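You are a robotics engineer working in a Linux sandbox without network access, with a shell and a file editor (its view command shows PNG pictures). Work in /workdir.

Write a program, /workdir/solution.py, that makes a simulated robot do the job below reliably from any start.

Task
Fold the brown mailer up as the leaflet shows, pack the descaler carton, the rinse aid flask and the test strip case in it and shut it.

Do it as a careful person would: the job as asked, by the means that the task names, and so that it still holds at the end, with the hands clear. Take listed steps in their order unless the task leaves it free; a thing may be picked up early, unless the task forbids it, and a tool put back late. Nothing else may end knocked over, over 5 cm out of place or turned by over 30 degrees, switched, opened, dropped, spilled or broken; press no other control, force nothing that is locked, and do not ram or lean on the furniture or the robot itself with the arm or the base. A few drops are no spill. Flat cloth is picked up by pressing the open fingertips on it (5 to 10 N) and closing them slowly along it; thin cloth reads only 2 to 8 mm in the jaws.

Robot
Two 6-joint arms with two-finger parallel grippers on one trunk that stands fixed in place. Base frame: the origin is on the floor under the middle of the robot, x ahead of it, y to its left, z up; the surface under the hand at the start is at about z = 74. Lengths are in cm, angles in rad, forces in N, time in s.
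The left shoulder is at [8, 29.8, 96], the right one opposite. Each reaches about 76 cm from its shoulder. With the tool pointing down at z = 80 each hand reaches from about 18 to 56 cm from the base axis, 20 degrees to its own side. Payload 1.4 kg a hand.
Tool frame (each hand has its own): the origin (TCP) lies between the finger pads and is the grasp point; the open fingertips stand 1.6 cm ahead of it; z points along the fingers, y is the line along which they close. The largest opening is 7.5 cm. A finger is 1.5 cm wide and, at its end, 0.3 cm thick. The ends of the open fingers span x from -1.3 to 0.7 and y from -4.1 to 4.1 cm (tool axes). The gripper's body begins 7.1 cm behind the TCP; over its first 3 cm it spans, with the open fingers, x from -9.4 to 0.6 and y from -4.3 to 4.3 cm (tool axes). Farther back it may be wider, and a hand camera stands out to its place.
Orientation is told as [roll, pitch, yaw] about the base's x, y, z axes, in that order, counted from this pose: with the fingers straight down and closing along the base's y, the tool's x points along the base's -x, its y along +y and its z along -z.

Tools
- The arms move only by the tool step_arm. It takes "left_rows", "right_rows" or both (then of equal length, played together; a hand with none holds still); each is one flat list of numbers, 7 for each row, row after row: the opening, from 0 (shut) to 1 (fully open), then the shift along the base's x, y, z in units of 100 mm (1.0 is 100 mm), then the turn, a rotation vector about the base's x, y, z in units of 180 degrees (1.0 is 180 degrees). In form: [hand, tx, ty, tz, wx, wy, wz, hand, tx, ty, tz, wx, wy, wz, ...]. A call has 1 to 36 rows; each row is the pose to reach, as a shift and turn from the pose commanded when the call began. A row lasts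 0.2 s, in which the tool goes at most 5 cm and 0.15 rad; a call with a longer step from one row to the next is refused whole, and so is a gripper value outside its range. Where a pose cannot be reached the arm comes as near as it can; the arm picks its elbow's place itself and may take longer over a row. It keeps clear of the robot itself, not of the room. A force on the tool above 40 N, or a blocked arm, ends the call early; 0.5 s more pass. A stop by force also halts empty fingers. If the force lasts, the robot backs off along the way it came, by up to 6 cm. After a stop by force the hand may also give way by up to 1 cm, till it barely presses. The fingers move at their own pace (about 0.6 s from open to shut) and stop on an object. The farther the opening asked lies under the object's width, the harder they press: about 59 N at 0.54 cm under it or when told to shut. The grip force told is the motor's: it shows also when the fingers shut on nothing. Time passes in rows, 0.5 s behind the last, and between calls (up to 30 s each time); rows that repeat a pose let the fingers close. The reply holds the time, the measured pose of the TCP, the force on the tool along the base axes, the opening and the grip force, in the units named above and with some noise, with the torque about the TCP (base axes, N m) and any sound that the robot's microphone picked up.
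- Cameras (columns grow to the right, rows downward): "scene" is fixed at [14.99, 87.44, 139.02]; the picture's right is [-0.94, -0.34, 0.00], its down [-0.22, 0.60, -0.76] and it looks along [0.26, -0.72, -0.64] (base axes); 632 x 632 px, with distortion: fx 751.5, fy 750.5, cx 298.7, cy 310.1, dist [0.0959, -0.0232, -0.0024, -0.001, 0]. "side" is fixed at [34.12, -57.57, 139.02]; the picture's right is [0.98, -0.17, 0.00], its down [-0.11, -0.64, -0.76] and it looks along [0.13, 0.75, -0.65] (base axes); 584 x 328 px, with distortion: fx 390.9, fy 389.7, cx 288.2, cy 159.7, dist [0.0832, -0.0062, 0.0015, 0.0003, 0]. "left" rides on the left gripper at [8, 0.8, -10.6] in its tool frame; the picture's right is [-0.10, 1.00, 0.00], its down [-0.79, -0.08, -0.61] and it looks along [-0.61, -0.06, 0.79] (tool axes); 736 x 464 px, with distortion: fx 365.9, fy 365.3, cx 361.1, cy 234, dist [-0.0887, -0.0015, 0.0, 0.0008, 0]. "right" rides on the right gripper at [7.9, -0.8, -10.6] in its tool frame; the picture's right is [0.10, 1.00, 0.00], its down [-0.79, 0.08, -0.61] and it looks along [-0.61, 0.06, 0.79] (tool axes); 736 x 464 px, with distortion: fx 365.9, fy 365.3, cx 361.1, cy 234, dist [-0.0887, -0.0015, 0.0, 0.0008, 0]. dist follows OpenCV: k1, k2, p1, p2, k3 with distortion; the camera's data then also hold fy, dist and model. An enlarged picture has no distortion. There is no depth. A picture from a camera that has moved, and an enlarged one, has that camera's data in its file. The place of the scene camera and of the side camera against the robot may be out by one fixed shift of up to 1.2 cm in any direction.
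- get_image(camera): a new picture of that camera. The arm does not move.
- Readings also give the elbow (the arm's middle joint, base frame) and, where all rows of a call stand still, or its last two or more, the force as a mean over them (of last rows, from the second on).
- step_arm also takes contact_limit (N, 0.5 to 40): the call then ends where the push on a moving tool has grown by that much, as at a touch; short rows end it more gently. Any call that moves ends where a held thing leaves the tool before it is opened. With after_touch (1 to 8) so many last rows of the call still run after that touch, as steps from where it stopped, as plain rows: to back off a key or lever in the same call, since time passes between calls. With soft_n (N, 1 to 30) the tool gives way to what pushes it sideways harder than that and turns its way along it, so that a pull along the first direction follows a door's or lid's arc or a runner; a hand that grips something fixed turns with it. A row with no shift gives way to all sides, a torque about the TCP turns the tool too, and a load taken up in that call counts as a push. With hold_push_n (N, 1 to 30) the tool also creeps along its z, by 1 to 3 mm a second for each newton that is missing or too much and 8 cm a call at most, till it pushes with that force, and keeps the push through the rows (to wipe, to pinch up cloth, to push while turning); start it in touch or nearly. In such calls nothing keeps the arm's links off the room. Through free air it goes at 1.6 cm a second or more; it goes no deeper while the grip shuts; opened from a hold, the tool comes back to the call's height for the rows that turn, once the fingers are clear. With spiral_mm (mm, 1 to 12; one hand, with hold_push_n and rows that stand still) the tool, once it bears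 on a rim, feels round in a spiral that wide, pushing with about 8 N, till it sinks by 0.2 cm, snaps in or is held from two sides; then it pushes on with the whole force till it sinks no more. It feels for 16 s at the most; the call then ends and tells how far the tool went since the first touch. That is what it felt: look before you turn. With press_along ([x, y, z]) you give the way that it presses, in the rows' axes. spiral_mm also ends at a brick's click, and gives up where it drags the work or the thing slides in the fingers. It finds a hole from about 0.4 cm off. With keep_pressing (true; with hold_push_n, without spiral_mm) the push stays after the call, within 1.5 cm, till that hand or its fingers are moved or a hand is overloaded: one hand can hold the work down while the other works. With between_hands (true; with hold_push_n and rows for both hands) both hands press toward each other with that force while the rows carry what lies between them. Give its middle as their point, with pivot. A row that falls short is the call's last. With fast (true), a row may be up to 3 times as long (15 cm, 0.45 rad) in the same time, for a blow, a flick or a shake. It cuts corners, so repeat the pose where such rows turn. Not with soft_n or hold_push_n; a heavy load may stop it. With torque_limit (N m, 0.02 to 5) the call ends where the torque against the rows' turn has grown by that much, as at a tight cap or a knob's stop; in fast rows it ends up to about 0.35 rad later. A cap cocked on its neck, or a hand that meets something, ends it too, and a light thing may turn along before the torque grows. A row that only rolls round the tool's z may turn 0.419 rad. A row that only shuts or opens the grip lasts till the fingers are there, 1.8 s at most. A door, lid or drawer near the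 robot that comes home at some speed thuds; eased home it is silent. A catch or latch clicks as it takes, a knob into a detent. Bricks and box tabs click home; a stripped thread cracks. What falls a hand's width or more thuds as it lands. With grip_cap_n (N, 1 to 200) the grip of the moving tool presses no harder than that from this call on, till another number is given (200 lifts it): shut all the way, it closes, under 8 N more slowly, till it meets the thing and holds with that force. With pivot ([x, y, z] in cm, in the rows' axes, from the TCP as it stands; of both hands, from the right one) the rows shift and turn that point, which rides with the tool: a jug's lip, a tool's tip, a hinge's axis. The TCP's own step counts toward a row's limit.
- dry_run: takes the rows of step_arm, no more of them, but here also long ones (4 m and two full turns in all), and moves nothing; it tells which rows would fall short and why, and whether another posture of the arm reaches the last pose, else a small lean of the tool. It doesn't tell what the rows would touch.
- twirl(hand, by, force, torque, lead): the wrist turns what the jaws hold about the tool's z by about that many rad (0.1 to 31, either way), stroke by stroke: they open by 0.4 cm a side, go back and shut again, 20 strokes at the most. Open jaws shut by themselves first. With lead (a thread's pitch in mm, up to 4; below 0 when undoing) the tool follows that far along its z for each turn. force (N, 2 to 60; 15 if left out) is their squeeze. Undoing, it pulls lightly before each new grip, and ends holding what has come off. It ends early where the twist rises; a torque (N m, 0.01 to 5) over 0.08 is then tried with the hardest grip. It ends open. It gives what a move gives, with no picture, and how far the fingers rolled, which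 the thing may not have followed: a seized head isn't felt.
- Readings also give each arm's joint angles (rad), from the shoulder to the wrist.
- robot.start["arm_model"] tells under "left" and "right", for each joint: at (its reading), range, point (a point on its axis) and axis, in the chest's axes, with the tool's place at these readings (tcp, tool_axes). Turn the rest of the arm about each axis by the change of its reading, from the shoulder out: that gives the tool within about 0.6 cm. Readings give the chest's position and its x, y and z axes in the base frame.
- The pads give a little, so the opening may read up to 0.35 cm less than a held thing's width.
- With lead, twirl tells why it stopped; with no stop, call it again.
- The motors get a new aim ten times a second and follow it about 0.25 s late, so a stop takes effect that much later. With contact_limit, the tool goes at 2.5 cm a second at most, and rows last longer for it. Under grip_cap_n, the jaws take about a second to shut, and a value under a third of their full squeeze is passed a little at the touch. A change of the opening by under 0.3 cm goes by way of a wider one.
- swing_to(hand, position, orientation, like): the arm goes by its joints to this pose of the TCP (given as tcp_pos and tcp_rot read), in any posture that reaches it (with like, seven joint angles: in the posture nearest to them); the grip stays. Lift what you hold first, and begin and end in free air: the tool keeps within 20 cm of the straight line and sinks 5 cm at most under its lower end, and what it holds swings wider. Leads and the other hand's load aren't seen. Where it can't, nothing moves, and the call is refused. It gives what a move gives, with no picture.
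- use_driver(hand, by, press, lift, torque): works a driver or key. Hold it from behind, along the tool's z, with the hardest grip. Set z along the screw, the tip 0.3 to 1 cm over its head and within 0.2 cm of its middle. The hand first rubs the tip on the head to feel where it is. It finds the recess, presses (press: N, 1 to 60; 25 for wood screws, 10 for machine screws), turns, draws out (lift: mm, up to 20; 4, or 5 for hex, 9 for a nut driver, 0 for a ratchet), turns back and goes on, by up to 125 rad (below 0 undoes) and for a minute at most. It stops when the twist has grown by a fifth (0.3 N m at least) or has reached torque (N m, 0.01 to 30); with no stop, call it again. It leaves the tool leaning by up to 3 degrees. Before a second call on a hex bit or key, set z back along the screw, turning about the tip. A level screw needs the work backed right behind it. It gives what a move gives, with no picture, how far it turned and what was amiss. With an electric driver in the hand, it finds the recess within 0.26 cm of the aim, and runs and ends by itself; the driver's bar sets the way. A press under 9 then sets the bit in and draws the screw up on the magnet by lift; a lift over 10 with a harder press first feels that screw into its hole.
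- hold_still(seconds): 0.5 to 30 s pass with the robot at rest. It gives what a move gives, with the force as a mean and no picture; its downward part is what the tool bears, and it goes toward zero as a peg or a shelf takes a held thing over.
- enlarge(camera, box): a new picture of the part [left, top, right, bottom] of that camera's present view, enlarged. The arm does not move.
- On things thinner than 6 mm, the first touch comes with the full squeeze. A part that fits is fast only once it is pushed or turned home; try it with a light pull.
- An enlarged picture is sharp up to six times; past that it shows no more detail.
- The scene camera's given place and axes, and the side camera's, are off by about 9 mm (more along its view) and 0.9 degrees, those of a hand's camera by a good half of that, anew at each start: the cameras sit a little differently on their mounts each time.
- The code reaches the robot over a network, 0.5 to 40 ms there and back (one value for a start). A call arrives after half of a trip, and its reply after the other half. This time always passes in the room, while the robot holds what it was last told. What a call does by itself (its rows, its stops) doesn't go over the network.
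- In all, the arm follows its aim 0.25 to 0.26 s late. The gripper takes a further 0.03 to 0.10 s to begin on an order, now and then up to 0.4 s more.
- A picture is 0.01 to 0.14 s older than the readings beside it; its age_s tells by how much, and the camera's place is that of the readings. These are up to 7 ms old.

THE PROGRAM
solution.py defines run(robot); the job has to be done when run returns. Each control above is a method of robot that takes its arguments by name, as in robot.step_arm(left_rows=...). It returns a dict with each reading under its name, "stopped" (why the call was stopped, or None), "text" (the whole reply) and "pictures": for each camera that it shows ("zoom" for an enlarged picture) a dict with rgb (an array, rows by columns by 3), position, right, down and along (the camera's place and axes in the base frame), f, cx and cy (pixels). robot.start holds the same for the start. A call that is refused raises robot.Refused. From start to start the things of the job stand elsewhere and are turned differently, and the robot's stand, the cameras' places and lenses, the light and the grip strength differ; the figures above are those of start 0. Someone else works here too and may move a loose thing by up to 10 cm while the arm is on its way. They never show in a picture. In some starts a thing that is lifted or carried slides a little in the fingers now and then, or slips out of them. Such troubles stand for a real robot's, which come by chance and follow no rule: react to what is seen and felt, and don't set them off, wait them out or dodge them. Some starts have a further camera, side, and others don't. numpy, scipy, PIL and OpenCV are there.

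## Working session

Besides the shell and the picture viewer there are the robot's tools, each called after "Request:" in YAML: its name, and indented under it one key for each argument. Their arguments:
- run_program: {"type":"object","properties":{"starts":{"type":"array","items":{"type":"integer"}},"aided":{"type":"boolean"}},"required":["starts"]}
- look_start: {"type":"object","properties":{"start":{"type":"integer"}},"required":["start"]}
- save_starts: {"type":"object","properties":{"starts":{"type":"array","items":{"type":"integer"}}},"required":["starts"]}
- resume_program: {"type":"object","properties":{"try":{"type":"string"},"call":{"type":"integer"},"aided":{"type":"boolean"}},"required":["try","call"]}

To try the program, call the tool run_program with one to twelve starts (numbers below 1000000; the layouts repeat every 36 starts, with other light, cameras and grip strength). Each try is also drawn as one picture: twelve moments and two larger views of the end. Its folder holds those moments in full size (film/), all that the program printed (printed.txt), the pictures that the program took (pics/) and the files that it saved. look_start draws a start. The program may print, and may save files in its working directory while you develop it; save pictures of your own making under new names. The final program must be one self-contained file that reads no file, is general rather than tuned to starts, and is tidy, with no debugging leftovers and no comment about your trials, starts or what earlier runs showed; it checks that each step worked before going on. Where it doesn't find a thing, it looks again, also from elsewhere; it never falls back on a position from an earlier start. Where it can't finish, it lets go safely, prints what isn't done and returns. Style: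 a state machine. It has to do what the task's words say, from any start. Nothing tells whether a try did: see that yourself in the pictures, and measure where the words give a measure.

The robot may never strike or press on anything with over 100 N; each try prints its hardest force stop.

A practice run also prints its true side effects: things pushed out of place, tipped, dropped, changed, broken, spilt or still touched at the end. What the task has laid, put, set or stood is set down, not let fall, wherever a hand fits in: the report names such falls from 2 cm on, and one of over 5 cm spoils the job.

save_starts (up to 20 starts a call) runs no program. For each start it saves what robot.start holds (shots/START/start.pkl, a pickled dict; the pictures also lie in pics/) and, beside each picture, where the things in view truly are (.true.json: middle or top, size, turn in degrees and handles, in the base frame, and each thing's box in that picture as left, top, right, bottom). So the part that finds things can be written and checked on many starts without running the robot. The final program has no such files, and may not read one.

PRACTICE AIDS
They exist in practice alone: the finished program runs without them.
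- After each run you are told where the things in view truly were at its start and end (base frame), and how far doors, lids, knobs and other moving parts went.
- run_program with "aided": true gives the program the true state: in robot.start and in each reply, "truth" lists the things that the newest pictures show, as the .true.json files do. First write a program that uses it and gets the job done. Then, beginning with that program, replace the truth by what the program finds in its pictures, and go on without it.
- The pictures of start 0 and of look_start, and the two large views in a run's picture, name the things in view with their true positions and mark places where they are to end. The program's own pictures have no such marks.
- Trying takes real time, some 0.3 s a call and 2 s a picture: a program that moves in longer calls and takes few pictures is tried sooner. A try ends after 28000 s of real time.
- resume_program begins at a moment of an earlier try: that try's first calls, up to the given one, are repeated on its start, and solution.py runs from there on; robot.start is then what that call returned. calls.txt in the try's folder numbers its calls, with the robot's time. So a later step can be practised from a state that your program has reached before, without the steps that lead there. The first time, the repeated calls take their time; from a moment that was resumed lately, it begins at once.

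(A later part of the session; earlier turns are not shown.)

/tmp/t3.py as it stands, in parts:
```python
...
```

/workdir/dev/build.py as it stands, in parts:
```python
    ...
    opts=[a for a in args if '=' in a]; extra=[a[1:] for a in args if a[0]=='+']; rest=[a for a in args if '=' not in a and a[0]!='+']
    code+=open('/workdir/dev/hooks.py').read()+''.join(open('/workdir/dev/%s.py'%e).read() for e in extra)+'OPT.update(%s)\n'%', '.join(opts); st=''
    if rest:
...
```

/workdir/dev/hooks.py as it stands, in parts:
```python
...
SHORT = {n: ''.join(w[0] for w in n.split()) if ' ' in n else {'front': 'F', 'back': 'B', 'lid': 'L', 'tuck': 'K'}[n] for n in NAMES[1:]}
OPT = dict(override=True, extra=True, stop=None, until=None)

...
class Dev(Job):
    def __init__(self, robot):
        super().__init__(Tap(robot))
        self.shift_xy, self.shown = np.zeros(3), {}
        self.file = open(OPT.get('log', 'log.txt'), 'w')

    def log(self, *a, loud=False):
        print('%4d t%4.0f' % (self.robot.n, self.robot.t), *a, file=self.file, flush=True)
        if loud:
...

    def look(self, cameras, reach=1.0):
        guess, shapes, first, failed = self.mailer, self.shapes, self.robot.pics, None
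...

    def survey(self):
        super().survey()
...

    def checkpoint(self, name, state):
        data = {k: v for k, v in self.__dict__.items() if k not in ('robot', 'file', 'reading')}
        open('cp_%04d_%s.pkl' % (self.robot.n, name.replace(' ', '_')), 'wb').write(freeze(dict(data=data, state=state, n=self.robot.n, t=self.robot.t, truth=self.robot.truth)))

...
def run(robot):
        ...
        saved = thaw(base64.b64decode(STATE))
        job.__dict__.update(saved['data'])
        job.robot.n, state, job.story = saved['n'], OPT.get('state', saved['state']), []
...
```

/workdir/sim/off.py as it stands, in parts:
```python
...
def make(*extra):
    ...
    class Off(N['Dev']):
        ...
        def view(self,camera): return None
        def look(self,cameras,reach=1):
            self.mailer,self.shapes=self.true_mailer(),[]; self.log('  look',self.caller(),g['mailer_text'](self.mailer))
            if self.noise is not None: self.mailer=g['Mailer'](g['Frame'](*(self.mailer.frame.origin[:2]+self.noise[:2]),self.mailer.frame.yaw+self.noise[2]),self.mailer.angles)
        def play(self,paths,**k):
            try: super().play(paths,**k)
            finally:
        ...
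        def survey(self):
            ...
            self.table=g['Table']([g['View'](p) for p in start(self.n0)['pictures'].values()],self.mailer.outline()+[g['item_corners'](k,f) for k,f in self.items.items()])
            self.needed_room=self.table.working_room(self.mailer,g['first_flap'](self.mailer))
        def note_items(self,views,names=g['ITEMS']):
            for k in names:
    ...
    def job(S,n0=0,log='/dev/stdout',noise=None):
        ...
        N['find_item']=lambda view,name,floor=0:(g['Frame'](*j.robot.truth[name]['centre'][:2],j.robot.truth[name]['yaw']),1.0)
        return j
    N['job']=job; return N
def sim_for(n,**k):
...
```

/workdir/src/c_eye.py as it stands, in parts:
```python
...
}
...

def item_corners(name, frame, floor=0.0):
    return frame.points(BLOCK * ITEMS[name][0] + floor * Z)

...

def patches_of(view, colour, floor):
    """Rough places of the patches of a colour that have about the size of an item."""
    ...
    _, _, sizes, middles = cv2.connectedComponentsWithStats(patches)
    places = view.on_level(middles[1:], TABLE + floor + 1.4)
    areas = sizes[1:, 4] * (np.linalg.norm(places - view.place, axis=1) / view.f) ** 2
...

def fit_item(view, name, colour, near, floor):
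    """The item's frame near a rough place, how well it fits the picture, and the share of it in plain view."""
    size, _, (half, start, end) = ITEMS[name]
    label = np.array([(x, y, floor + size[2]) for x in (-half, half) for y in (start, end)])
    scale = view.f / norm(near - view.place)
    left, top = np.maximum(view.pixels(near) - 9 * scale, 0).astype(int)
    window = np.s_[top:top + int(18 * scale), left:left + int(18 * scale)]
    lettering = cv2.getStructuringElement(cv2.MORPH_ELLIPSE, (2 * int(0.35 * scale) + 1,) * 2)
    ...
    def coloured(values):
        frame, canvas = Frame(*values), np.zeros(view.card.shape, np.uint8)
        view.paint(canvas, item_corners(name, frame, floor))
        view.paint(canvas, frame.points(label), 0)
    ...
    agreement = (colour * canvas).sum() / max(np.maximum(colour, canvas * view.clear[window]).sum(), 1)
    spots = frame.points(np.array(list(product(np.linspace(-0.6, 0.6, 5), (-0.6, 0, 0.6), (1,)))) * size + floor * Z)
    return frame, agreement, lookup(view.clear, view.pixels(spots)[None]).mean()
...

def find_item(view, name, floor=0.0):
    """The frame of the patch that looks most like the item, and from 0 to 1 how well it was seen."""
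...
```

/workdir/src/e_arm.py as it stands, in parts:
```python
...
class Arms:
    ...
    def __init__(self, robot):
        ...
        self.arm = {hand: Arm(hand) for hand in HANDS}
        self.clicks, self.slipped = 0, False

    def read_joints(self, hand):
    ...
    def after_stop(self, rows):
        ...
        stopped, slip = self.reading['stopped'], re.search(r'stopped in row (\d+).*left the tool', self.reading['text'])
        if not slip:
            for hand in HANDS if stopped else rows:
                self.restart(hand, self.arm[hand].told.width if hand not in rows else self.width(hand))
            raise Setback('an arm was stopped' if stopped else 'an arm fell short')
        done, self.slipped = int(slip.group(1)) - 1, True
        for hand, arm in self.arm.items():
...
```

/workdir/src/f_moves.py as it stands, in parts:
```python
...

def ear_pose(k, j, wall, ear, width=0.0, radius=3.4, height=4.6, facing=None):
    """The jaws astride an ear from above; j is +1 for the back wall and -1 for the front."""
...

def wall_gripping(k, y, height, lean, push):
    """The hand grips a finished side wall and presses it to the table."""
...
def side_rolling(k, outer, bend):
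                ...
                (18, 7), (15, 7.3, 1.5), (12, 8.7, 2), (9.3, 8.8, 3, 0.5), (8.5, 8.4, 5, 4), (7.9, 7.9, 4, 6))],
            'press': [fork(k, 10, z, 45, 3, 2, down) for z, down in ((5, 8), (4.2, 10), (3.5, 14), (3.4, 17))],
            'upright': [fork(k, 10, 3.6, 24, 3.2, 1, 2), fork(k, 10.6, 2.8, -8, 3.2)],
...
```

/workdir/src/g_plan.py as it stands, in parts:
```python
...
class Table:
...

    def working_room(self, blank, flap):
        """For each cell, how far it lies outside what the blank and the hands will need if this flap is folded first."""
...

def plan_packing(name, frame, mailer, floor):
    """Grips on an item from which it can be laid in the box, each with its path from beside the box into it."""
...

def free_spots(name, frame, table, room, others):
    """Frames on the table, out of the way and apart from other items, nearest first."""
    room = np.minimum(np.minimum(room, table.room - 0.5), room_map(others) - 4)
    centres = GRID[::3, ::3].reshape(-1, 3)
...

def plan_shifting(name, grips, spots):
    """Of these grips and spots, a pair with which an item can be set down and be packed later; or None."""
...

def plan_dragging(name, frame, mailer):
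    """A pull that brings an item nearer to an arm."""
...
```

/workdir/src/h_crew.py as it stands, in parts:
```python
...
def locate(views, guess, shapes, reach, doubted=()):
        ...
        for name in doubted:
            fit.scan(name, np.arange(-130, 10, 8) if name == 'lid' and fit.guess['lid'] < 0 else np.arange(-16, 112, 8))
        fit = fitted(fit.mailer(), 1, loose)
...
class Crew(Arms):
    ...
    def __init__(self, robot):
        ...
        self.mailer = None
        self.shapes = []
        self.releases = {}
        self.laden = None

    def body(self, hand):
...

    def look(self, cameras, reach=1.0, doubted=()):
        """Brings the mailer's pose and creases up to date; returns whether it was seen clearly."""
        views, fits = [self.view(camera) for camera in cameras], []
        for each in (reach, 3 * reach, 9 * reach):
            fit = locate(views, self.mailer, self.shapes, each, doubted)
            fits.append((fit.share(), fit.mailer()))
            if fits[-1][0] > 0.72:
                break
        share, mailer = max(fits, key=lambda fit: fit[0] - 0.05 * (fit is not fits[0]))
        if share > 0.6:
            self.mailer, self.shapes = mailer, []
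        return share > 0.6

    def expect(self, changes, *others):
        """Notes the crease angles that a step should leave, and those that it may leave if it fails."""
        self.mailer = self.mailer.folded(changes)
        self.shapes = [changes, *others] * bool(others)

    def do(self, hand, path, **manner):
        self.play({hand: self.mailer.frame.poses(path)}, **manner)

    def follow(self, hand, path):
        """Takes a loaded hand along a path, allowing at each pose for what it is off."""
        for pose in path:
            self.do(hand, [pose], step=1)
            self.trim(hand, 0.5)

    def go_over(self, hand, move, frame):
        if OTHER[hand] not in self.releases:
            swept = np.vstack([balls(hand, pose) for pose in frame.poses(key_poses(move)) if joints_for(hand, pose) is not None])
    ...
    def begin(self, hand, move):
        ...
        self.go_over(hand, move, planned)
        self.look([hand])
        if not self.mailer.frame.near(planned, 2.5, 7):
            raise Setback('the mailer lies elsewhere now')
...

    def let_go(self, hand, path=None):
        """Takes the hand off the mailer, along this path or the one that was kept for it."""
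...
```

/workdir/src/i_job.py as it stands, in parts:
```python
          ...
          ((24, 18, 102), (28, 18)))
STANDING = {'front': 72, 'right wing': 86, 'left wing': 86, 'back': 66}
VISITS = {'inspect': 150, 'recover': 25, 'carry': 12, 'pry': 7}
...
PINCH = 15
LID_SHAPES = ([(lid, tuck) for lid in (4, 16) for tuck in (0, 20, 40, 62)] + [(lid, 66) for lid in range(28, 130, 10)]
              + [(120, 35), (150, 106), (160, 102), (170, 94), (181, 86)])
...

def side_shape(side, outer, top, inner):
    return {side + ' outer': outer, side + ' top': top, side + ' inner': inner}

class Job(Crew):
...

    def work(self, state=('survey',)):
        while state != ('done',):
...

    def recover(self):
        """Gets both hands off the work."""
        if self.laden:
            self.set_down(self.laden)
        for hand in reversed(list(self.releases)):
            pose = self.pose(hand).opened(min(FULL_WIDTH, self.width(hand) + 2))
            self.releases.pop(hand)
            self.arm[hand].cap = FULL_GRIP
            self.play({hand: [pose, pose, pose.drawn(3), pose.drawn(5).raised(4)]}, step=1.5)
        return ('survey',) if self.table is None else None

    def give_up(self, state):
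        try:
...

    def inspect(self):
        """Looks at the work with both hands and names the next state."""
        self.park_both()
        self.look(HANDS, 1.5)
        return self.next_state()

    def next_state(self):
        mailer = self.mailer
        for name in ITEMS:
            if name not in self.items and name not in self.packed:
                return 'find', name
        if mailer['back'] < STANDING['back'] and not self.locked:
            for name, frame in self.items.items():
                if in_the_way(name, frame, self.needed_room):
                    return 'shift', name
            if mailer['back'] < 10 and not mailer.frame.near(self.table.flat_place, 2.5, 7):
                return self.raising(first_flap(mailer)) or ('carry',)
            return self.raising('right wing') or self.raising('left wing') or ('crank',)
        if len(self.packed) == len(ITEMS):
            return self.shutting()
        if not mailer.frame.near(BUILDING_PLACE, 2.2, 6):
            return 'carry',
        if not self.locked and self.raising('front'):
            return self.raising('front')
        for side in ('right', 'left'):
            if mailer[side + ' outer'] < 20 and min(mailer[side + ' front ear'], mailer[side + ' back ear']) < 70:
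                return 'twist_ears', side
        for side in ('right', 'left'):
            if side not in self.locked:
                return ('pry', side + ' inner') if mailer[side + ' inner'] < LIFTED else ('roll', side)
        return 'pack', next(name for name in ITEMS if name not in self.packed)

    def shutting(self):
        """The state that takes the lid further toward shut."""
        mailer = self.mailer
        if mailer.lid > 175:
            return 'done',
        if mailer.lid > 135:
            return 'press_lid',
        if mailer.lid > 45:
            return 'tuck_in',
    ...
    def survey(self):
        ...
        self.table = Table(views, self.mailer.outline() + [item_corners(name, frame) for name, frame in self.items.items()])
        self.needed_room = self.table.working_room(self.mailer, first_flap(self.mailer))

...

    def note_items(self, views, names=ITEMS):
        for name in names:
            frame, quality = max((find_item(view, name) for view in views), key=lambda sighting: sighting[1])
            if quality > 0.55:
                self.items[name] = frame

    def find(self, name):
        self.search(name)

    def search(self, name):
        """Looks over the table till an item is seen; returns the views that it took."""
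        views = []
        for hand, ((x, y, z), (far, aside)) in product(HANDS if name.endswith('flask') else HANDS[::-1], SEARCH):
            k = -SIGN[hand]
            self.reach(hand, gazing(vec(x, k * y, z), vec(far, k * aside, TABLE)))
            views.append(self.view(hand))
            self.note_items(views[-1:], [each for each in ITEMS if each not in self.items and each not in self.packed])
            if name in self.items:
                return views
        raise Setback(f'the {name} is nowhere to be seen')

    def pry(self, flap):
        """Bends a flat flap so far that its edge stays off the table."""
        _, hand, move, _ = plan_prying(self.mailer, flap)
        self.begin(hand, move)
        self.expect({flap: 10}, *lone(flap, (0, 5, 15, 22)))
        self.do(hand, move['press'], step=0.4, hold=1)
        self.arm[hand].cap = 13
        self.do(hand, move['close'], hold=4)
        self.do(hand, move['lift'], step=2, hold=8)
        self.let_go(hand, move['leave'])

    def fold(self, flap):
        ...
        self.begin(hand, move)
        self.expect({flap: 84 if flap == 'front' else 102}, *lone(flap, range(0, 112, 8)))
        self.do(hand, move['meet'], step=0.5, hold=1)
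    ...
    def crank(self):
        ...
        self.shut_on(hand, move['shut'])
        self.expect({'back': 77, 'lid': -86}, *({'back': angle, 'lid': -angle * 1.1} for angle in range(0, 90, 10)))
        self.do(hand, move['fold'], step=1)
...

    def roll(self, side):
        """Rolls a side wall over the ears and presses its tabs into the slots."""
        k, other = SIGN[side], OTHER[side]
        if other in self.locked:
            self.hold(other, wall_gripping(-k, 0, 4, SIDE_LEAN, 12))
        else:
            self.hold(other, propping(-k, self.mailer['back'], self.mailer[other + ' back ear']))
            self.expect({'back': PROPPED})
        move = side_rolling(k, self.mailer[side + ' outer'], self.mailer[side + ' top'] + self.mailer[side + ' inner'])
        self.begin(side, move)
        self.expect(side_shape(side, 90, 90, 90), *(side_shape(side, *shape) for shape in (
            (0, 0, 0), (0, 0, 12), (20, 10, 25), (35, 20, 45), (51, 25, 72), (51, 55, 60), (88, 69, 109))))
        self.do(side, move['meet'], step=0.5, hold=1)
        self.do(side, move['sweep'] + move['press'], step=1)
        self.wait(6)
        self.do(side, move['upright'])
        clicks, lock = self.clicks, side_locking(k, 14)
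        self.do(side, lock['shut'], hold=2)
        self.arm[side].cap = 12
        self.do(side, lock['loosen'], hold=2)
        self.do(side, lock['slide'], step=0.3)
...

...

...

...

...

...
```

View /workdir/view/m.png

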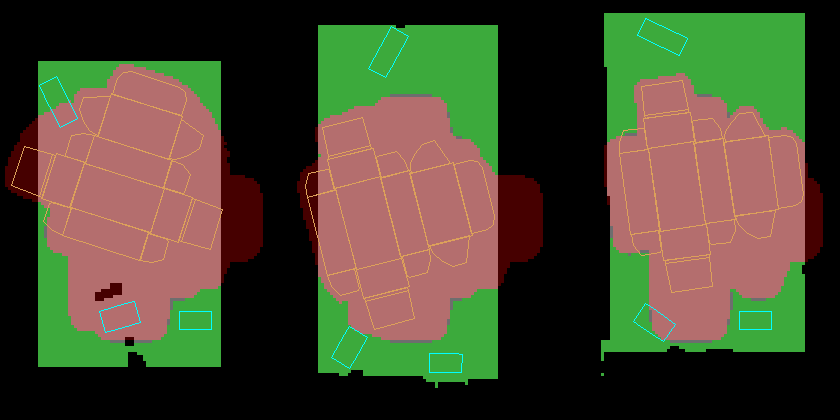

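```bash
cd /workdir; grep -h "roll[:>]\|heard" runs/069_start7/log.txt runs/070_start7/log.txt | grep -v look | cut -c1-130 | tail -32; cat > /tmp/t5.py <<'E'
from st import *
N=make()
S,j=stage(N,'back',(39.5,0),-90,more={'back wall':(72,81),'lid':-80,'right lid wing':100},log='/tmp/o.txt')
j.story=[]; print(j.step(('twist_ears','right'))); print(j.step(('twist_ears','left')))
E
sim/run /tmp/t5.py; grep "hits\|STATE\|SETB\|w[0-9][0-9]" /tmp/o.txt | sed 's/; *[a-z]*_mid-*1\/[a-z]*_[a-z]*_ear [0-9]*N//g; s/hits [a-z]*_mid-*1\/[a-z]*_[a-z]*_ear [0-9]*N/hits/' | grep -v "hits$" | cut -c1-170
```

```text
 387 t 604    roll:53 r e[0.2 0.4 0.5] F[ 1. -1. -1.] w0.02 | ro44
 388 t 606    roll:53 r e[-0.2  0.1  0.1] F[1. 0. 1.] w2.97 | ro36 rt4 ri19
 389 t 608    roll:53 r e[0.2 0.1 0.1] F[ 3.  3. -1.] w2.99 | ro55
 390 t 609    roll:53 r e[0.4 0.4 0.2] F[ 1.  2. -2.] w2.99 | rbe88 ro78 ri16
 391 t 610    roll:53 r e[0.1 0.7 0.3] F[ 6. -0.  3.] w2.98 | rbe90 ro90 rt13 ri23 mailer[38.5, -0.1, 74.2] y-90 t0
 392 t 611    roll:53 r e[-0.1  0.8  0.3] F[ 7. -2.  6.] w2.99 | lbe89 rt39 ri25
 393 t 612    roll:53 r e[0.2 0.7 0.4] F[ 3. -1.  5.] w3.06 | rt65
 394 t 612    roll:53 r e[0.  0.8 1. ] F[0. 0. 6.] w3.04 | rt99 ri28
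 399 t 616    roll:53 r e[0.  0.7 0.7] F[ 2. -2. 12.] w3.12 | ri35
 400 t 617    roll:53 r e[0.  0.6 0.2] F[ 5. -4. 20.] w3.22 | 
 401 t 618    roll:53 r e[-0.   0.7  0.3] F[ 6. -4. 23.] w3.28 | 
 403 t 627    roll:55 r e[ 0.3  0.4 -0.2] F[ 2. -4.  2.] w3.21 | ri59
 404 t 628    roll:57 r e[ 0.7 -0.2 -0.3] F[ 4. -2.  7.] w1.02 | rt69 ri111 mailer[39.1, 0.4, 74.2] y-89 t0
 405 t 629    roll:59 r e[ 0.7 -0.1 -0.3] F[ 1. -1. 12.] w1.07 | rt74 ri107
 406 t 631    ** heard: click, click
 406 t 631    roll:60 r e[ 0.7 -0.2 -0. ] F[ 2.  0. 14.] w1.10 | rt81 ri99
 407 t 635    roll>let_go:61 r e[ 0.2 -0.1  0.3] F[-0.  1. -1.] w2.79 | ri97
 408 t 637    roll:63 r e[ 0.3 -0.4 -1.2] F[1. 1. 2.] w0.03 | 
 413 t 643    roll:65 r e[-0.1  0.4  0.3] F[ 0. -1. 20.] w0.03 | rt83
 414 t 645    roll:66 r e[ 0.4 -0.2 -0.1] F[ 1. -0. -1.] w0.03 | 
 415 t 648    roll>let_go:69 l e[-0.1 -0.5  0.1] F[-1.  1. -2.] w2.24 | 
 447 t 687    roll>hold:44 r e[-0.   0.2  0.1] F[ 1. -1.  8.] w0.88 | 
 452 t 692    roll>begin:49 l e[-0.1  0.2  0. ] F[-0.  1.  1.] w0.00 | 
 455 t 695    roll:52 l e[-0.2  0.4  0.1] F[-4.  2. -1.] w0.00 | 
 457 t 704    roll:53 l e[-0.1  0.5  0.4] F[-3. -2. 20.] w3.19 | lo90 lt101 li34
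 459 t 714    roll:55 l e[-0.3 -0.1 -0.2] F[-2. -3.  2.] w3.48 | lt99 li58
 460 t 715    roll:57 l e[-0.8 -0.5 -0.4] F[-4. -2.  8.] w0.98 | lt67 li113 mailer[39.4, 0.5, 74.2] y-89 t0
 461 t 716    roll:59 l e[-0.7 -0.3 -0.3] F[-0. -1. 12.] w1.05 | lt72 li108
 462 t 718    ** heard: click, click
 462 t 718    roll:60 l e[-0.7 -0.5 -0. ] F[-1. -2. 17.] w1.12 | lt81 li100
 463 t 723    roll>let_go:61 l e[ 0.  -0.1  0.4] F[ 1. -1. -2.] w2.78 | lt83 li97
 464 t 726    roll>let_go:70 r e[-0.1 -0.1  0.2] F[-1. -0. -1.] w2.96 | 
('inspect',)
twist_ears left: the left hand finds no way
('recover',)
   2 t   1   look <module>>stage:3 (39.5 0.0 -90) F85 B74 L-83 lw102 rw100
   3 t   4    park>play:94 l e[ 0. -0. -0.] F[ 1. 10.  7.] w7.50 | F85 B74 L-83 lw102 rw100 mailer[39.5, 0.0, 74.1] y-90 t0
   4 t   6 STATE twist_ears right
   5 t  11   look hold>begin:242 (39.5 0.0 -90) F85 B74 L-83 lw102 rw100
   8 t  18   look twist_ears>begin:247 (39.5 0.0 -90) F85 B74 L-83 lw102 rw100
  15 t  42   look twist_ears>begin:247 (39.2 -0.2 -91) F85 B72 L-83 lw102 rbe85 rw100
  22 t  63 STATE twist_ears left
  23 t  68   look hold>begin:242 (39.6 -0.3 -90) F85 B72 L-83 lw102 rfe87 rbe85 rw100
  25 t  72 SETBACK
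```

```bash
cd /workdir; for s in 7 1; do grep -v "look\| off " runs/064_start$s/log.txt | grep "STATE\| [lr]w[0-9]\| B[0-9]" | sed 's/mailer.*//; s/ e\[.*|/ |/' | sed -n '/STATE crank/,/STATE roll\|STATE pry right inner/p' | grep -v "STATE inspect" | head -24 | cut -c1-110; done
```

```text
 231 t 344 STATE crank
 247 t 362    crank>shut_on:2 r | rw96
 248 t 366    crank:4 r | B145 L-136 lbe-21 rbe-21 
 249 t 377    wait 10 | B147 L-138 lbe-28 rbe-28
 250 t 379    crank:6 r | B84 L-80 lbe-13 rbe-13
 251 t 381    crank>let_go:7 r | B78
 257 t 391 STATE carry
 268 t 402    carry:991 l | B76 
 276 t 409 STATE twist_ears right
 288 t 425    twist_ears>begin:18 r | B69 rbe-12 rw99
 291 t 429    twist_ears>shut_on:19 r | rbe8 rw100
 292 t 435    twist_ears:21 r | B88 L-86 lo2 rbe143 rw85 
 295 t 448    twist_ears>let_go:24 r | B77 lo-0 rbe85
 314 t 485 STATE twist_ears left
 326 t 502    twist_ears>begin:18 l | B74
 332 t 513    twist_ears:21 l | B89 L-84 lbe149
 335 t 527    twist_ears>let_go:24 l | B79 lbe89
 352 t 562 STATE pry right inner
 156 t 235 STATE crank
 174 t 254    crank>shut_on:2 r | rw95
 175 t 259    crank:4 r | B143 L-132 lbe-17 rbe-17 
 176 t 270    wait 10 | B145 L-135 lbe-24 rbe-24
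 177 t 272    crank:6 r | B90 L-86 lbe-11 rbe-11
 178 t 274    crank>let_go:7 r | B77
 184 t 284 STATE carry
 194 t 296    carry:991 l | B76 L-83 
 199 t 302 STATE pry front
 207 t 311    pry:963 l | B74
 213 t 320 STATE fold front
 240 t 369 STATE fold front
 264 t 418 STATE carry
 275 t 428    carry:991 l | F80 B72 
 284 t 437 STATE twist_ears right
 292 t 448 STATE recover
 297 t 457 STATE twist_ears right
 307 t 470 STATE recover
 312 t 479 STATE twist_ears right
 320 t 490 STATE recover
 325 t 499 STATE twist_ears right
 333 t 511 STATE recover
 338 t 519 STATE twist_ears right
 345 t 530 STATE recover
```

```bash
cd /workdir; sim/run - <<'E'
from ed import *
between('f',"def ear_pose(","def wall_gripping(",'''def ear_pose(k, j, wall, ear, lean, width=0.0, radius=3.4, height=4.6, facing=None):
    """The jaws astride an ear from above; j is +1 for the back wall and -1 for the front."""
    def along(wall, ear):
        return k * X * cos(ear) + way(j * Y, wall + 90) * sin(ear)

    point = vec(k * 9.49, j * HALF_DEPTH, CARD / 2) + radius * along(wall, ear) + height * way(j * Y, wall)
    upright = max(wall, 84)
    return tips_at(point, -way(j * Y, upright), -j * along(upright, ear if facing is None else facing), width, lean=lean)


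def ear_twisting(k, j, wall, rest):
    """The hand grips an ear from above and turns it well past square."""
    top, lean, start = (149, 30, max(rest, 0)) if j > 0 else (155, 0, max(rest, 22))

    def at(ear, effort):
        return ear_pose(k, j, 89, ear, lean).loaded(torque=j * k * -effort * crease_moment(0.128, ear) * way(j * Y, 89))

    first = ear_pose(k, j, wall, rest, lean, 3.4, 3.2, facing=start).shifted(0.2 * (j < 0) * (rest < 22) * -Y)
    free = ear_pose(k, j, 89, 92, lean, 1.9)
    return {'over': [first.raised(7)],
            'down': [first],
            'shut': [ear_pose(k, j, max(wall, 82), start + 8, lean, width) for width in (2.25, 0)],
            'fold': [at(ear, 1) for ear in np.linspace(start + 20, top, 12)],
            'back': [at(ear, (ear - 90) / 70) for ear in np.linspace(top, 92, 6)[1:]],
            'leave': [free, free, free.raised(7)]}


def propping(k, wall, ear):
    """The hand holds a back ear so that the back wall stands upright."""
    def at(wall, ear, width):
        return ear_pose(k, 1, wall, ear, SIDE_LEAN, width, height=4.4)

    free = at(PROPPED, 90, 2.25)
    return {'over': [at(wall, ear, 3).raised(7)], 'down': [at(wall, ear, 3)], 'shut': [at(wall, ear, 0)],
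            'press': [at(PROPPED, 90, 0), at(PROPPED, 90, 0).loaded(-14 * Z)],
            'leave': [at(PROPPED, 90, 0), free, free, free.raised(8)]}


''')
sub('f',"""            'press': [fork(k, 10, z, 45, 3, 2, down) for z, down in ((5, 8), (4.2, 10), (3.5, 14), (3.4, 17))],""","""            'bend': [fork(k, 10, z, 45, 3, 2, down) for z, down in ((5, 8), (4.2, 10))],
            'press': [fork(k, 10, z, 45, 3, 2, down) for z, down in ((3.5, 14), (3.4, 17))],""")
# ---- arms
sub('e',"        self.clicks, self.slipped = 0, False\n","        self.clicks, self.laden = 0, None\n")
sub('e',"        if not slip:\n","        if not slip or self.laden:\n")
sub('e',"done, self.slipped = int(slip.group(1)) - 1, True","done = int(slip.group(1)) - 1")
sub('h',"        self.laden = None\n","")
# ---- crew
sub('h',"""        self.look([hand])
        if not self.mailer.frame.near""","""        if not (self.look([hand]) or OTHER[hand] in self.releases or self.look([OTHER[hand]])):
            raise Setback('the mailer is not seen clearly')
        if not self.mailer.frame.near""")
sub('h',"""    def let_go(self, hand, path=None):""","""    def back_off(self, hand):
        \"\"\"Opens the jaws a little, and takes them off whatever they touch and above the mailer.\"\"\"
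        self.releases.pop(hand)
        self.arm[hand].cap, self.arm[hand].bias = FULL_GRIP, np.zeros(6)
        pose = self.pose(hand).opened(min(FULL_WIDTH, self.width(hand) + 2))
        path = [pose, pose, pose.drawn(3)] + [pose.drawn(5).raised(up) for up in (4, 8, 12) if pose.place[2] + up < 94]
        self.play({hand: list(takewhile(lambda pose: joint_room(joints_for(hand, pose)) > -0.02, path))}, step=1.5)

    def let_go(self, hand, path=None):""")
# ---- vision of items
between('c',"def find_item(","\n\n\n" if False else "ZZZ",'') if False else None
s=open('src/c_eye.py').read()
s=s[:s.index('def find_item(')]+'''def find_item(view, name):
    """The frame of the patch that looks most like the item, and from 0 to 1 how well it was seen."""
    colour = item_colour(view, name)
    fits = [fit_item(view, name, colour, place) for place in patches_of(view, colour) if on_table(view, place)]
    return max(((frame, agreement * shown) for frame, agreement, shown in fits if agreement > 0.5),
               key=lambda each: each[1], default=(None, 0.0))


def follow_item(view, name, known):
    """The frame of an item that is expected near a known frame and may be partly out of the picture; or None."""
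    frame, agreement, shown = fit_item(view, name, item_colour(view, name), known.origin)
    if agreement < 0.55 or shown < 0.19:
        return None
    return Frame(*frame.origin[:2], known.yaw + wrap(2 * (frame.yaw - known.yaw)) / 2)


def shows_inside(view, name, frame):
    """Whether the item's colour is seen through the opening of a box with this frame."""
    opening, middle = np.zeros(view.card.shape, np.uint8), frame.points(3 * Z)
    view.paint(opening, frame.points([(x, y, WALL) for x in (-9, 9) for y in (-5, 5)]))
    return (item_colour(view, name) * opening).sum() * (norm(middle - view.place) / view.f) ** 2 > 4


'''
for a,b in (("def item_corners(name, frame, floor=0.0):\n    return frame.points(BLOCK * ITEMS[name][0] + floor * Z)","def item_corners(name, frame):\n    return frame.points(BLOCK * ITEMS[name][0])"),
 ("def patches_of(view, colour, floor):","def patches_of(view, colour):"),("TABLE + floor + 1.4","TABLE + 1.4"),
 ("def fit_item(view, name, colour, near, floor):","def fit_item(view, name, colour, near):"),("(x, y, floor + size[2])","(x, y, size[2])"),
 ("item_corners(name, frame, floor))","item_corners(name, frame))"),("* size + floor * Z)","* size)"),
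 ("""    left, top = np.maximum(view.pixels(near) - 9 * scale, 0).astype(int)
""","""    left, top = np.clip(np.nan_to_num(view.pixels(near)) - 9 * scale, 0, np.array(view.card.shape[::-1]) - 9).astype(int)
""")):
    assert a in s,a; s=s.replace(a,b)
open('src/c_eye.py','w').write(s)
# ---- planning
between('g',"    def working_room(self","def plan_packing(",'''    def room_while_flat(self, blank, flap):
        """For each cell, how far it lies outside what the blank and the hands will need if this flap is folded first."""
        carried = blank.folded({flap: 90})
        swept = [corners for frame in carrying_frames(carried, self.flat_place, self.far) for corners in carried.moved(frame).outline()]
        worked = blank.outline([flap]) + Mailer(self.flat_place).outline(['left wing', 'right wing'])
        return np.minimum.reduce([room_map(swept) - 1.5, room_map(worked) - 4.2, room_while_building(carried)])


def room_while_building(mailer):
    """For each cell, how far it lies outside what the mailer and the hands need at the building place."""
    placed = mailer.moved(BUILDING_PLACE)
    worked = ['base'] + ['front'] * (mailer['front'] < 60) + [side + ' inner' for side in HANDS]
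    return np.minimum(room_map(placed.outline()) - 1.5, room_map(placed.outline(worked)) - 4.2)


def in_the_way(name, frame, room):
    return lookup(room, cells(item_rim(name, frame))[None]).min() < 0


''')
sub('g','''def free_spots(name, frame, table, room, others):
    """Frames on the table, out of the way and apart from other items, nearest first."""
    room = np.minimum(np.minimum(room, table.room - 0.5), room_map(others) - 4)''','''def free_spots(name, frame, room):
    """Frames at which the item lies where the map has room, nearest first."""''')
between('g',"def plan_shifting(","def plan_dragging(",'''def plan_shifting(name, frame, grips, table, room, others):
    """One of these grips, and a spot out of the way where the item can be set down; or None.

    Spots from which it can be packed directly come first, and wide margins before narrow ones.
    """
    grips = sorted((grip for hand in HANDS for grip in [grip for grip in grips if grip.hand == hand][:4]), key=lambda grip: -grip.score)
    for slack, packable in ((0, True), (1.2, True), (0.6, False), (2.2, False)):
        free = np.minimum(np.minimum(room, room_map(others) - 4) + slack, table.room - 0.5)
        for spot, grip, flip in product(free_spots(name, frame, free)[:400], grips, (0, 180)):
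            goal = Frame(*spot.origin[:2], spot.yaw + flip)
            if ease(grip.hand, goal.poses(key_poses(grip.move)))[0] > 0.3:
                if not packable or any(plan[0].score > 0.3 for plan in plan_packing(name, spot, Mailer(BUILDING_PLACE), CARD)):
                    return grip, goal
    return None


''')
# ---- job
between('i',"    def __init__(self, robot):","    def work(",'''    def __init__(self, robot):
        super().__init__(robot)
        self.table = self.flat_room = None
        self.items, self.shifted, self.packed, self.locked = {}, set(), [], set()
        self.visits, self.upset = Counter(), False

''')
between('i',"    def recover(self):","    def give_up(",'''    def recover(self):
        """Gets both hands off the work."""
        self.upset = True
        if self.laden:
            self.set_down(self.laden)
        for hand in reversed(list(self.releases)):
            self.back_off(hand)
        return ('survey',) if self.table is None else None

''')
between('i',"    def inspect(self):","    def shutting(",'''    def inspect(self):
        """Looks at the work with both hands and names the next state."""
        self.park_both()
        doubted = [name for name in DOUBTFUL if self.upset and not (self.locked and not name.endswith('wing'))]
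        doubted += [side + part for side in HANDS for part in (' outer', ' inner') if self.upset and self.locked - {side} == self.locked]
        if not self.look(HANDS, 1.5, doubted):
            for hand in HANDS:
                self.park(hand, LOOKOUTS[1 + self.visits['recover',] % 3:])
            if not self.look(HANDS, 3, doubted):
                raise Setback('the mailer is not seen clearly')
        self.upset = False
        self.note_items(self.views, [name for name in ITEMS if name not in self.packed])
        return self.next_state()

    def next_state(self):
        mailer = self.mailer
        if len(self.packed) == len(ITEMS):
            return self.shutting()
        for name in ITEMS:
            if name not in self.items and name not in self.packed:
                return 'find', name
        for name, frame in self.items.items():
            if len(self.locked) < 2 and name not in self.shifted and in_the_way(name, frame, self.needed_room()):
                return 'shift', name
        if mailer['back'] < 10:
            if not mailer.frame.near(self.table.flat_place, 2.5, 7):
                return self.raising(first_flap(mailer)) or ('carry',)
            return self.raising('right wing') or self.raising('left wing') or ('crank',)
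        if mailer['back'] < STANDING['back'] and max(mailer['left back ear'], mailer['right back ear']) < 45:
            return 'crank',
        if not mailer.frame.near(BUILDING_PLACE, 2.2, 6):
            return 'carry',
        if not self.locked and self.raising('front'):
            return self.raising('front')
        for side in ('right', 'left'):
            if mailer[side + ' outer'] < 20 and min(mailer[side + ' front ear'], mailer[side + ' back ear']) < 70:
                return 'twist_ears', side
        for side in ('right', 'left'):
            if side not in self.locked:
                return ('pry', side + ' inner') if mailer[side + ' top'] + mailer[side + ' inner'] < LIFTED else ('roll', side)
        return 'pack', next(name for name in ITEMS if name not in self.packed)

    def needed_room(self):
        return self.flat_room if self.mailer['back'] < 10 else room_while_building(self.mailer)

''')
sub('i',"""        doubted = [name for name in DOUBTFUL if self.upset and not (self.locked and not name.endswith('wing'))]
        doubted += [side + part for side in HANDS for part in (' outer', ' inner') if self.upset and self.locked - {side} == self.locked]
""","""        doubted = self.loose_creases() if self.upset else ()
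""")
sub('i',"    def next_state(self):",'''    def loose_creases(self):
        """The creases that a mishap may have bent."""
        parts = [side + part for side in HANDS if side not in self.locked for part in (' outer', ' inner', ' front ear', ' back ear')]
        return ['front', 'back'] * (not self.locked) + parts + ['left wing', 'right wing'] * (self.mailer.lid < 45)

    def next_state(self):''')
sub('i',"self.needed_room = self.table.working_room(self.mailer, first_flap(self.mailer))","self.flat_room = self.table.room_while_flat(self.mailer, first_flap(self.mailer))")
between('i',"    def note_items(self","    def pry(self",'''    def note_items(self, views, names=ITEMS):
        """Notes the items that the views show well, if they are new or have been moved."""
        for name in names:
            frame, quality = max((find_item(view, name) for view in views), key=lambda sighting: sighting[1])
            if quality > 0.55 and (name not in self.items or norm(frame.origin - self.items[name].origin) > 2):
                self.items[name] = frame
                self.shifted.discard(name)

    def find(self, name):
        """Finds an item again that was moved or has slipped; it may have fallen into the box."""
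        if self.locked:
            middle = self.mailer.frame.origin
            self.reach('right', gazing(middle + vec(-5, -4, 23), middle))
            if shows_inside(self.view('right'), name, self.mailer.frame):
                return self.packed.append(name)
        self.search(name)

    def search(self, name):
        """Looks over the table till an item is seen; returns the views that it took."""
        views = []
        for hand, ((x, y, z), (far, aside)) in product(HANDS if name.endswith('flask') else HANDS[::-1], SEARCH):
            k = -SIGN[hand]
            pose = gazing(vec(x, k * y, z), vec(far, k * aside, TABLE))
            if ease(hand, [pose])[0] > 0 and self.route(hand, pose):
                self.reach(hand, pose)
                views.append(self.view(hand))
                self.note_items(views[-1:], [each for each in ITEMS if each not in self.items and each not in self.packed])
            if name in self.items:
                return views
        raise Setback(f'the {name} is nowhere to be seen')

''')
sub('i',"""        self.expect({'back': 77, 'lid': -86}, *({'back': angle, 'lid': -angle * 1.1} for angle in range(0, 90, 10)))""",
"""        self.expect({'back': 77, 'lid': -84, 'left back ear': -12, 'right back ear': -12},
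                    *({'back': angle, 'lid': -angle * 1.1} for angle in range(0, 90, 10)))""")
sub('i',"""        self.expect({flap: 84 if flap == 'front' else 102}, *lone(flap, range(0, 112, 8)))""",
"""        ears = {side + ' front ear': -7 for side in HANDS}
        self.expect({flap: 84, **ears} if flap == 'front' else {flap: 102}, *lone(flap, range(0, 112, 8)))""")
between('i',"    def roll(self, side):","    def pick(self",'''    def roll(self, side):
        """Rolls a side wall over the ears and presses its tabs into the slots."""
        k, other, clicks = SIGN[side], OTHER[side], self.clicks
        if other in self.locked:
            self.hold(other, wall_gripping(-k, 0, 4, SIDE_LEAN, 12))
        else:
            self.hold(other, propping(-k, self.mailer['back'], self.mailer[other + ' back ear']))
            self.expect({'back': PROPPED})
        move = side_rolling(k, self.mailer[side + ' outer'], self.mailer[side + ' top'] + self.mailer[side + ' inner'])
        self.begin(side, move)
        self.expect(side_shape(side, 90, 180), *(side_shape(side, *shape) for shape in SIDE_SHAPES))
        self.do(side, move['meet'], step=0.5, hold=1)
        self.do(side, move['sweep'] + move['bend'], step=1)
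        if self.error(side)[2] < -1.3:
            raise Setback(f'the {side} inner wall does not go down')
        self.do(side, move['press'], step=1)
        self.wait(6)
        self.do(side, move['upright'])
        self.lock(side, move['leave'])
        if self.clicks > clicks:
            self.locked.add(side)
        self.let_go(other)

    def lock(self, side, leave):
        """Squeezes a rolled wall and draws it down; if its tabs do not click, presses on its top."""
        clicks, lock, seat = self.clicks, side_locking(SIGN[side], 14), side_seating(SIGN[side])
        self.do(side, lock['shut'], hold=2)
        if not 0.6 < self.width(side) < 1.7:
            raise Setback(f'the {side} wall is not in the jaws')
        self.arm[side].cap = 12
        self.do(side, lock['loosen'], hold=2)
        self.do(side, lock['slide'], step=0.3)
        self.do(side, lock['open'], step=1.5)
        self.arm[side].cap = FULL_GRIP
        self.do(side, leave, step=1.5)
        if self.clicks == clicks and self.look([side]) and self.mailer[side + ' outer'] > 80:
            self.do(side, seat['over'] + seat['down'], hold=2, free=True)
            self.settle(side)
            self.do(side, seat['press'], step=0.4, hold=2)
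            self.do(side, seat['leave'], hold=1)
        self.releases.pop(side)

    def over_item(self, name, hand, move):
        """Takes the hand down to an item, with a look from above and one from close by; returns the item's frame."""
        planned = self.items.pop(name)
        self.go_over(hand, move, planned)
        frame = follow_item(self.view(hand), name, planned)
        if frame is None:
            raise Setback(f'the {name} is not under the hand')
        for path in (move['near'], move['down']):
            self.items[name] = frame
            if not frame.near(planned, 3, 15):
                self.shifted.discard(name)
                raise Setback(f'the {name} lies elsewhere now')
            self.releases[hand] = frame.poses(move['over'])
            self.play({hand: frame.poses([move['near'][0]] + path)}, step=2, hold=1, free=True)
            if path is move['near']:
                frame = follow_item(self.view(hand), name, frame) or frame
        self.settle(hand)
        return frame

''')
sub('i',"        self.laden = hand\n        self.check_load(name, hand)","        self.laden = hand\n        del self.items[name]\n        self.check_load(name, hand)")
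between('i',"    def shift(self, name):","    def pack(self",'''    def shift(self, name):
        """Puts an item where it is out of the way and can be packed from."""
        frame, room = self.items[name], self.needed_room()
        others = [item_rim(other, place) for other, place in self.items.items() if other != name]
        grips = plan_picking(name, frame, self.mailer)
        if not grips:
            return 'drag', name
        plan = plan_shifting(name, frame, grips, self.table, room, others)
        if plan:
            (_, hand, move, _), spot = plan
            self.pick(name, hand, move)
            grip = spot.pose(move['shut'][0])
            self.reach(hand, grip.raised(3.2))
            self.check_load(name, hand)
            self.play({hand: [grip.raised(0.3)]}, step=1, hold=1, free=True)
            self.items[name] = spot
            self.set_down(hand)
        self.shifted.add(name)

    def drag(self, name):
        """Pulls an item nearer that lies too far off to be gripped."""
        _, hand, move, _ = plan_dragging(name, self.items[name], self.mailer)
        frame = self.over_item(name, hand, move)
        del self.items[name]
        self.play({hand: frame.poses(move['pull'])}, step=1.2)
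        self.releases[hand] = frame.poses(move['leave'])
        self.let_go(hand)

''')
sub('i',"""        self.packed.append(name)
        del self.items[name]
""","""        if shows_inside(self.view(hand), name, self.mailer.frame):
            self.packed.append(name)
""")
sub('i','''def side_shape(side, outer, top, inner):
    return {side + ' outer': outer, side + ' top': top, side + ' inner': inner}''','''def side_shape(side, outer, bend):
    top = max(0, bend - 30) * 0.55
    return {side + ' outer': outer, side + ' top': top, side + ' inner': bend - top}''')
sub('i',"LID_SHAPES = ","SIDE_SHAPES = list(product((0, 18, 36, 52, 66), (0, 12, 28, 48, 68, 90, 112, 135)))\nLID_SHAPES = ")
sub('i',"'back': 66}","'back': 62}")
sub('h',"""        views, fits = [self.view(camera) for camera in cameras], []
        for each in (reach, 3 * reach, 9 * reach):
            fit = locate(views, self.mailer""","""        self.views, fits = [self.view(camera) for camera in cameras], []
        for each in (reach, 3 * reach, 9 * reach):
            fit = locate(self.views, self.mailer""")
sub('h',"        self.shapes = []\n","        self.shapes, self.views = [], []\n")
sub('h',"np.arange(-130, 10, 8) if name == 'lid' and fit.guess['lid'] < 0 else np.arange(-16, 112, 8)","np.arange(-16, 112, 8)")
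# ---- hooks
between('dev/hooks.py',"    def look(self, cameras, reach=1.0):","    def survey(self):",'''    def look(self, cameras, reach=1.0, doubted=()):
        guess, shapes, first = self.mailer, self.shapes, self.robot.pics
        extra = [c for c in ('scene', *HANDS) if c not in cameras] if OPT['extra'] and self.robot.truth else []
        for c in extra:
            self.robot.get_image(camera=c)
        t0 = time.process_time()
        failed = not super().look(cameras, reach, doubted)
        self.record('look', cameras=list(cameras), calls=dict(zip([*extra, *cameras], range(first, first + 9))), guess=guess, shapes=shapes, reach=reach, result=self.mailer, first=first)
        true = self.true_mailer()
        self.log('  look', self.caller(), 'FAILED' if failed else '', mailer_text(self.mailer), 'cpu %.1f' % (time.process_time() - t0))
        if true is not None:
            off = {n: self.mailer[n] - true[n] for n in NAMES[1:]}
            d = true.frame.local(self.mailer.frame.origin)
            bad = failed or not true.frame.near(self.mailer.frame, 1.2, 4) or max(abs(v) for n, v in off.items() if not n.endswith(('top', 'inner'))) > 9 or any(
                abs(off[h + ' top'] + off[h + ' inner']) > (5 if true[h + ' inner'] < 20 else 15) for h in HANDS)
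            self.log('       off (%.2f %.2f %.1f)' % (d[0], d[1], wrap(self.mailer.frame.yaw - true.frame.yaw)), shape_text(off), 'BAD' * bad, 'OVERRIDE' * (bad and OPT['override']), '|', self.changes())
            if bad and OPT['override']:
                near = true.frame.near(self.mailer.frame, 1.2, 4) and not failed
                self.mailer, self.shapes, failed = true.moved(self.mailer.frame) if near else true, [], False
        return not failed

    def note_items(self, views, names=ITEMS):
        before = dict(self.items)
        super().note_items(views, names)
        for k, f in self.items.items():
            if f is not before.get(k):
                self.log('  item', k, '%.1f %.1f %.0f' % (*f.origin[:2], f.yaw), 'true', self.robot.truth.get(k, {}).get('centre'))

''')
sub('dev/hooks.py',"OPT = dict(override=True,","OPT = dict(override=False,")
sub('dev/hooks.py',"""        job.__dict__.update(saved['data'])""","""        job.__dict__.update({k: v for k, v in saved['data'].items() if k != 'needed_room'})
        job.flat_room = saved['data'].get('needed_room', job.flat_room)""")
sub('dev/hooks.py',"not in ('robot', 'file', 'reading')","not in ('robot', 'file', 'reading', 'views')")
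sub('sim/off.py',"def look(self,cameras,reach=1):","def look(self,cameras,reach=1,doubted=()):")
sub('sim/off.py',"self.mailer.angles)\n        def play","self.mailer.angles)\n            return True\n        def play")
sub('sim/off.py',"self.needed_room=self.table.working_room(","self.flat_room=self.table.room_while_flat(")
sub('sim/off.py',"        return j\n","        N['follow_item']=lambda view,name,known:(lambda f:g['Frame'](*f.origin[:2],known.yaw+g['wrap'](2*(f.yaw-known.yaw))/2))(N['find_item'](view,name)[0]); N['shows_inside']=lambda *a:True\n        return j\n")
E
sim/run /tmp/t5.py; grep "hits\|STATE\|SETB\|w[0-9][0-9]" /tmp/o.txt | sed 's/; *[a-z]*_mid-*1\/[a-z]*_[a-z]*_ear [0-9]*N//g; s/hits [a-z]*_mid-*1\/[a-z]*_[a-z]*_ear [0-9]*N/hits/' | grep -v "hits$" | cut -c1-150 | tail -8;  sim/run /tmp/t3.py; tail -3 /tmp/o.txt | cut -c1-150
```

```text
('inspect',)
('inspect',)
   4 t   6 STATE twist_ears right
   5 t  11   look hold>begin:271 (39.5 0.0 -90) F85 B74 L-83 lw102 rw100
   8 t  18   look twist_ears>begin:276 (39.5 0.0 -90) F85 B74 L-83 lw102 rw100
  15 t  42   look twist_ears>begin:276 (39.1 -0.3 -91) F85 B72 L-83 lw102 rbe85 rw100
  22 t  63 STATE twist_ears left
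  23 t  68   look hold>begin:271 (39.5 -0.4 -91) F85 B72 L-83 lw102 rfe87 rbe85 rw100
  26 t  78   look twist_ears>begin:276 (39.5 -0.4 -90) F85 B72 L-83 lw102 rfe87 rbe85 rw100
  33 t 102   look twist_ears>begin:276 (39.3 -0.1 -89) F85 B72 L-83 lbe85 lw102 rfe87 rbe85 rw100
  41 t  72    tuck_in>press_home:451 l e[ 0.2 -1.5  0.5] F[ 2. -4. 19.] w7.50 | 
  42 t  82    wait 10 | mailer[37.6, 6.2, 74.1] y-9 t0 carton[37.5, 5.6, 75.1] y-8 t0
  43 t  84    press_home>let_go:451 l e[-0.1 -0.  -0.1] F[-1.  0. -6.] w7.50 | L75 K99
```

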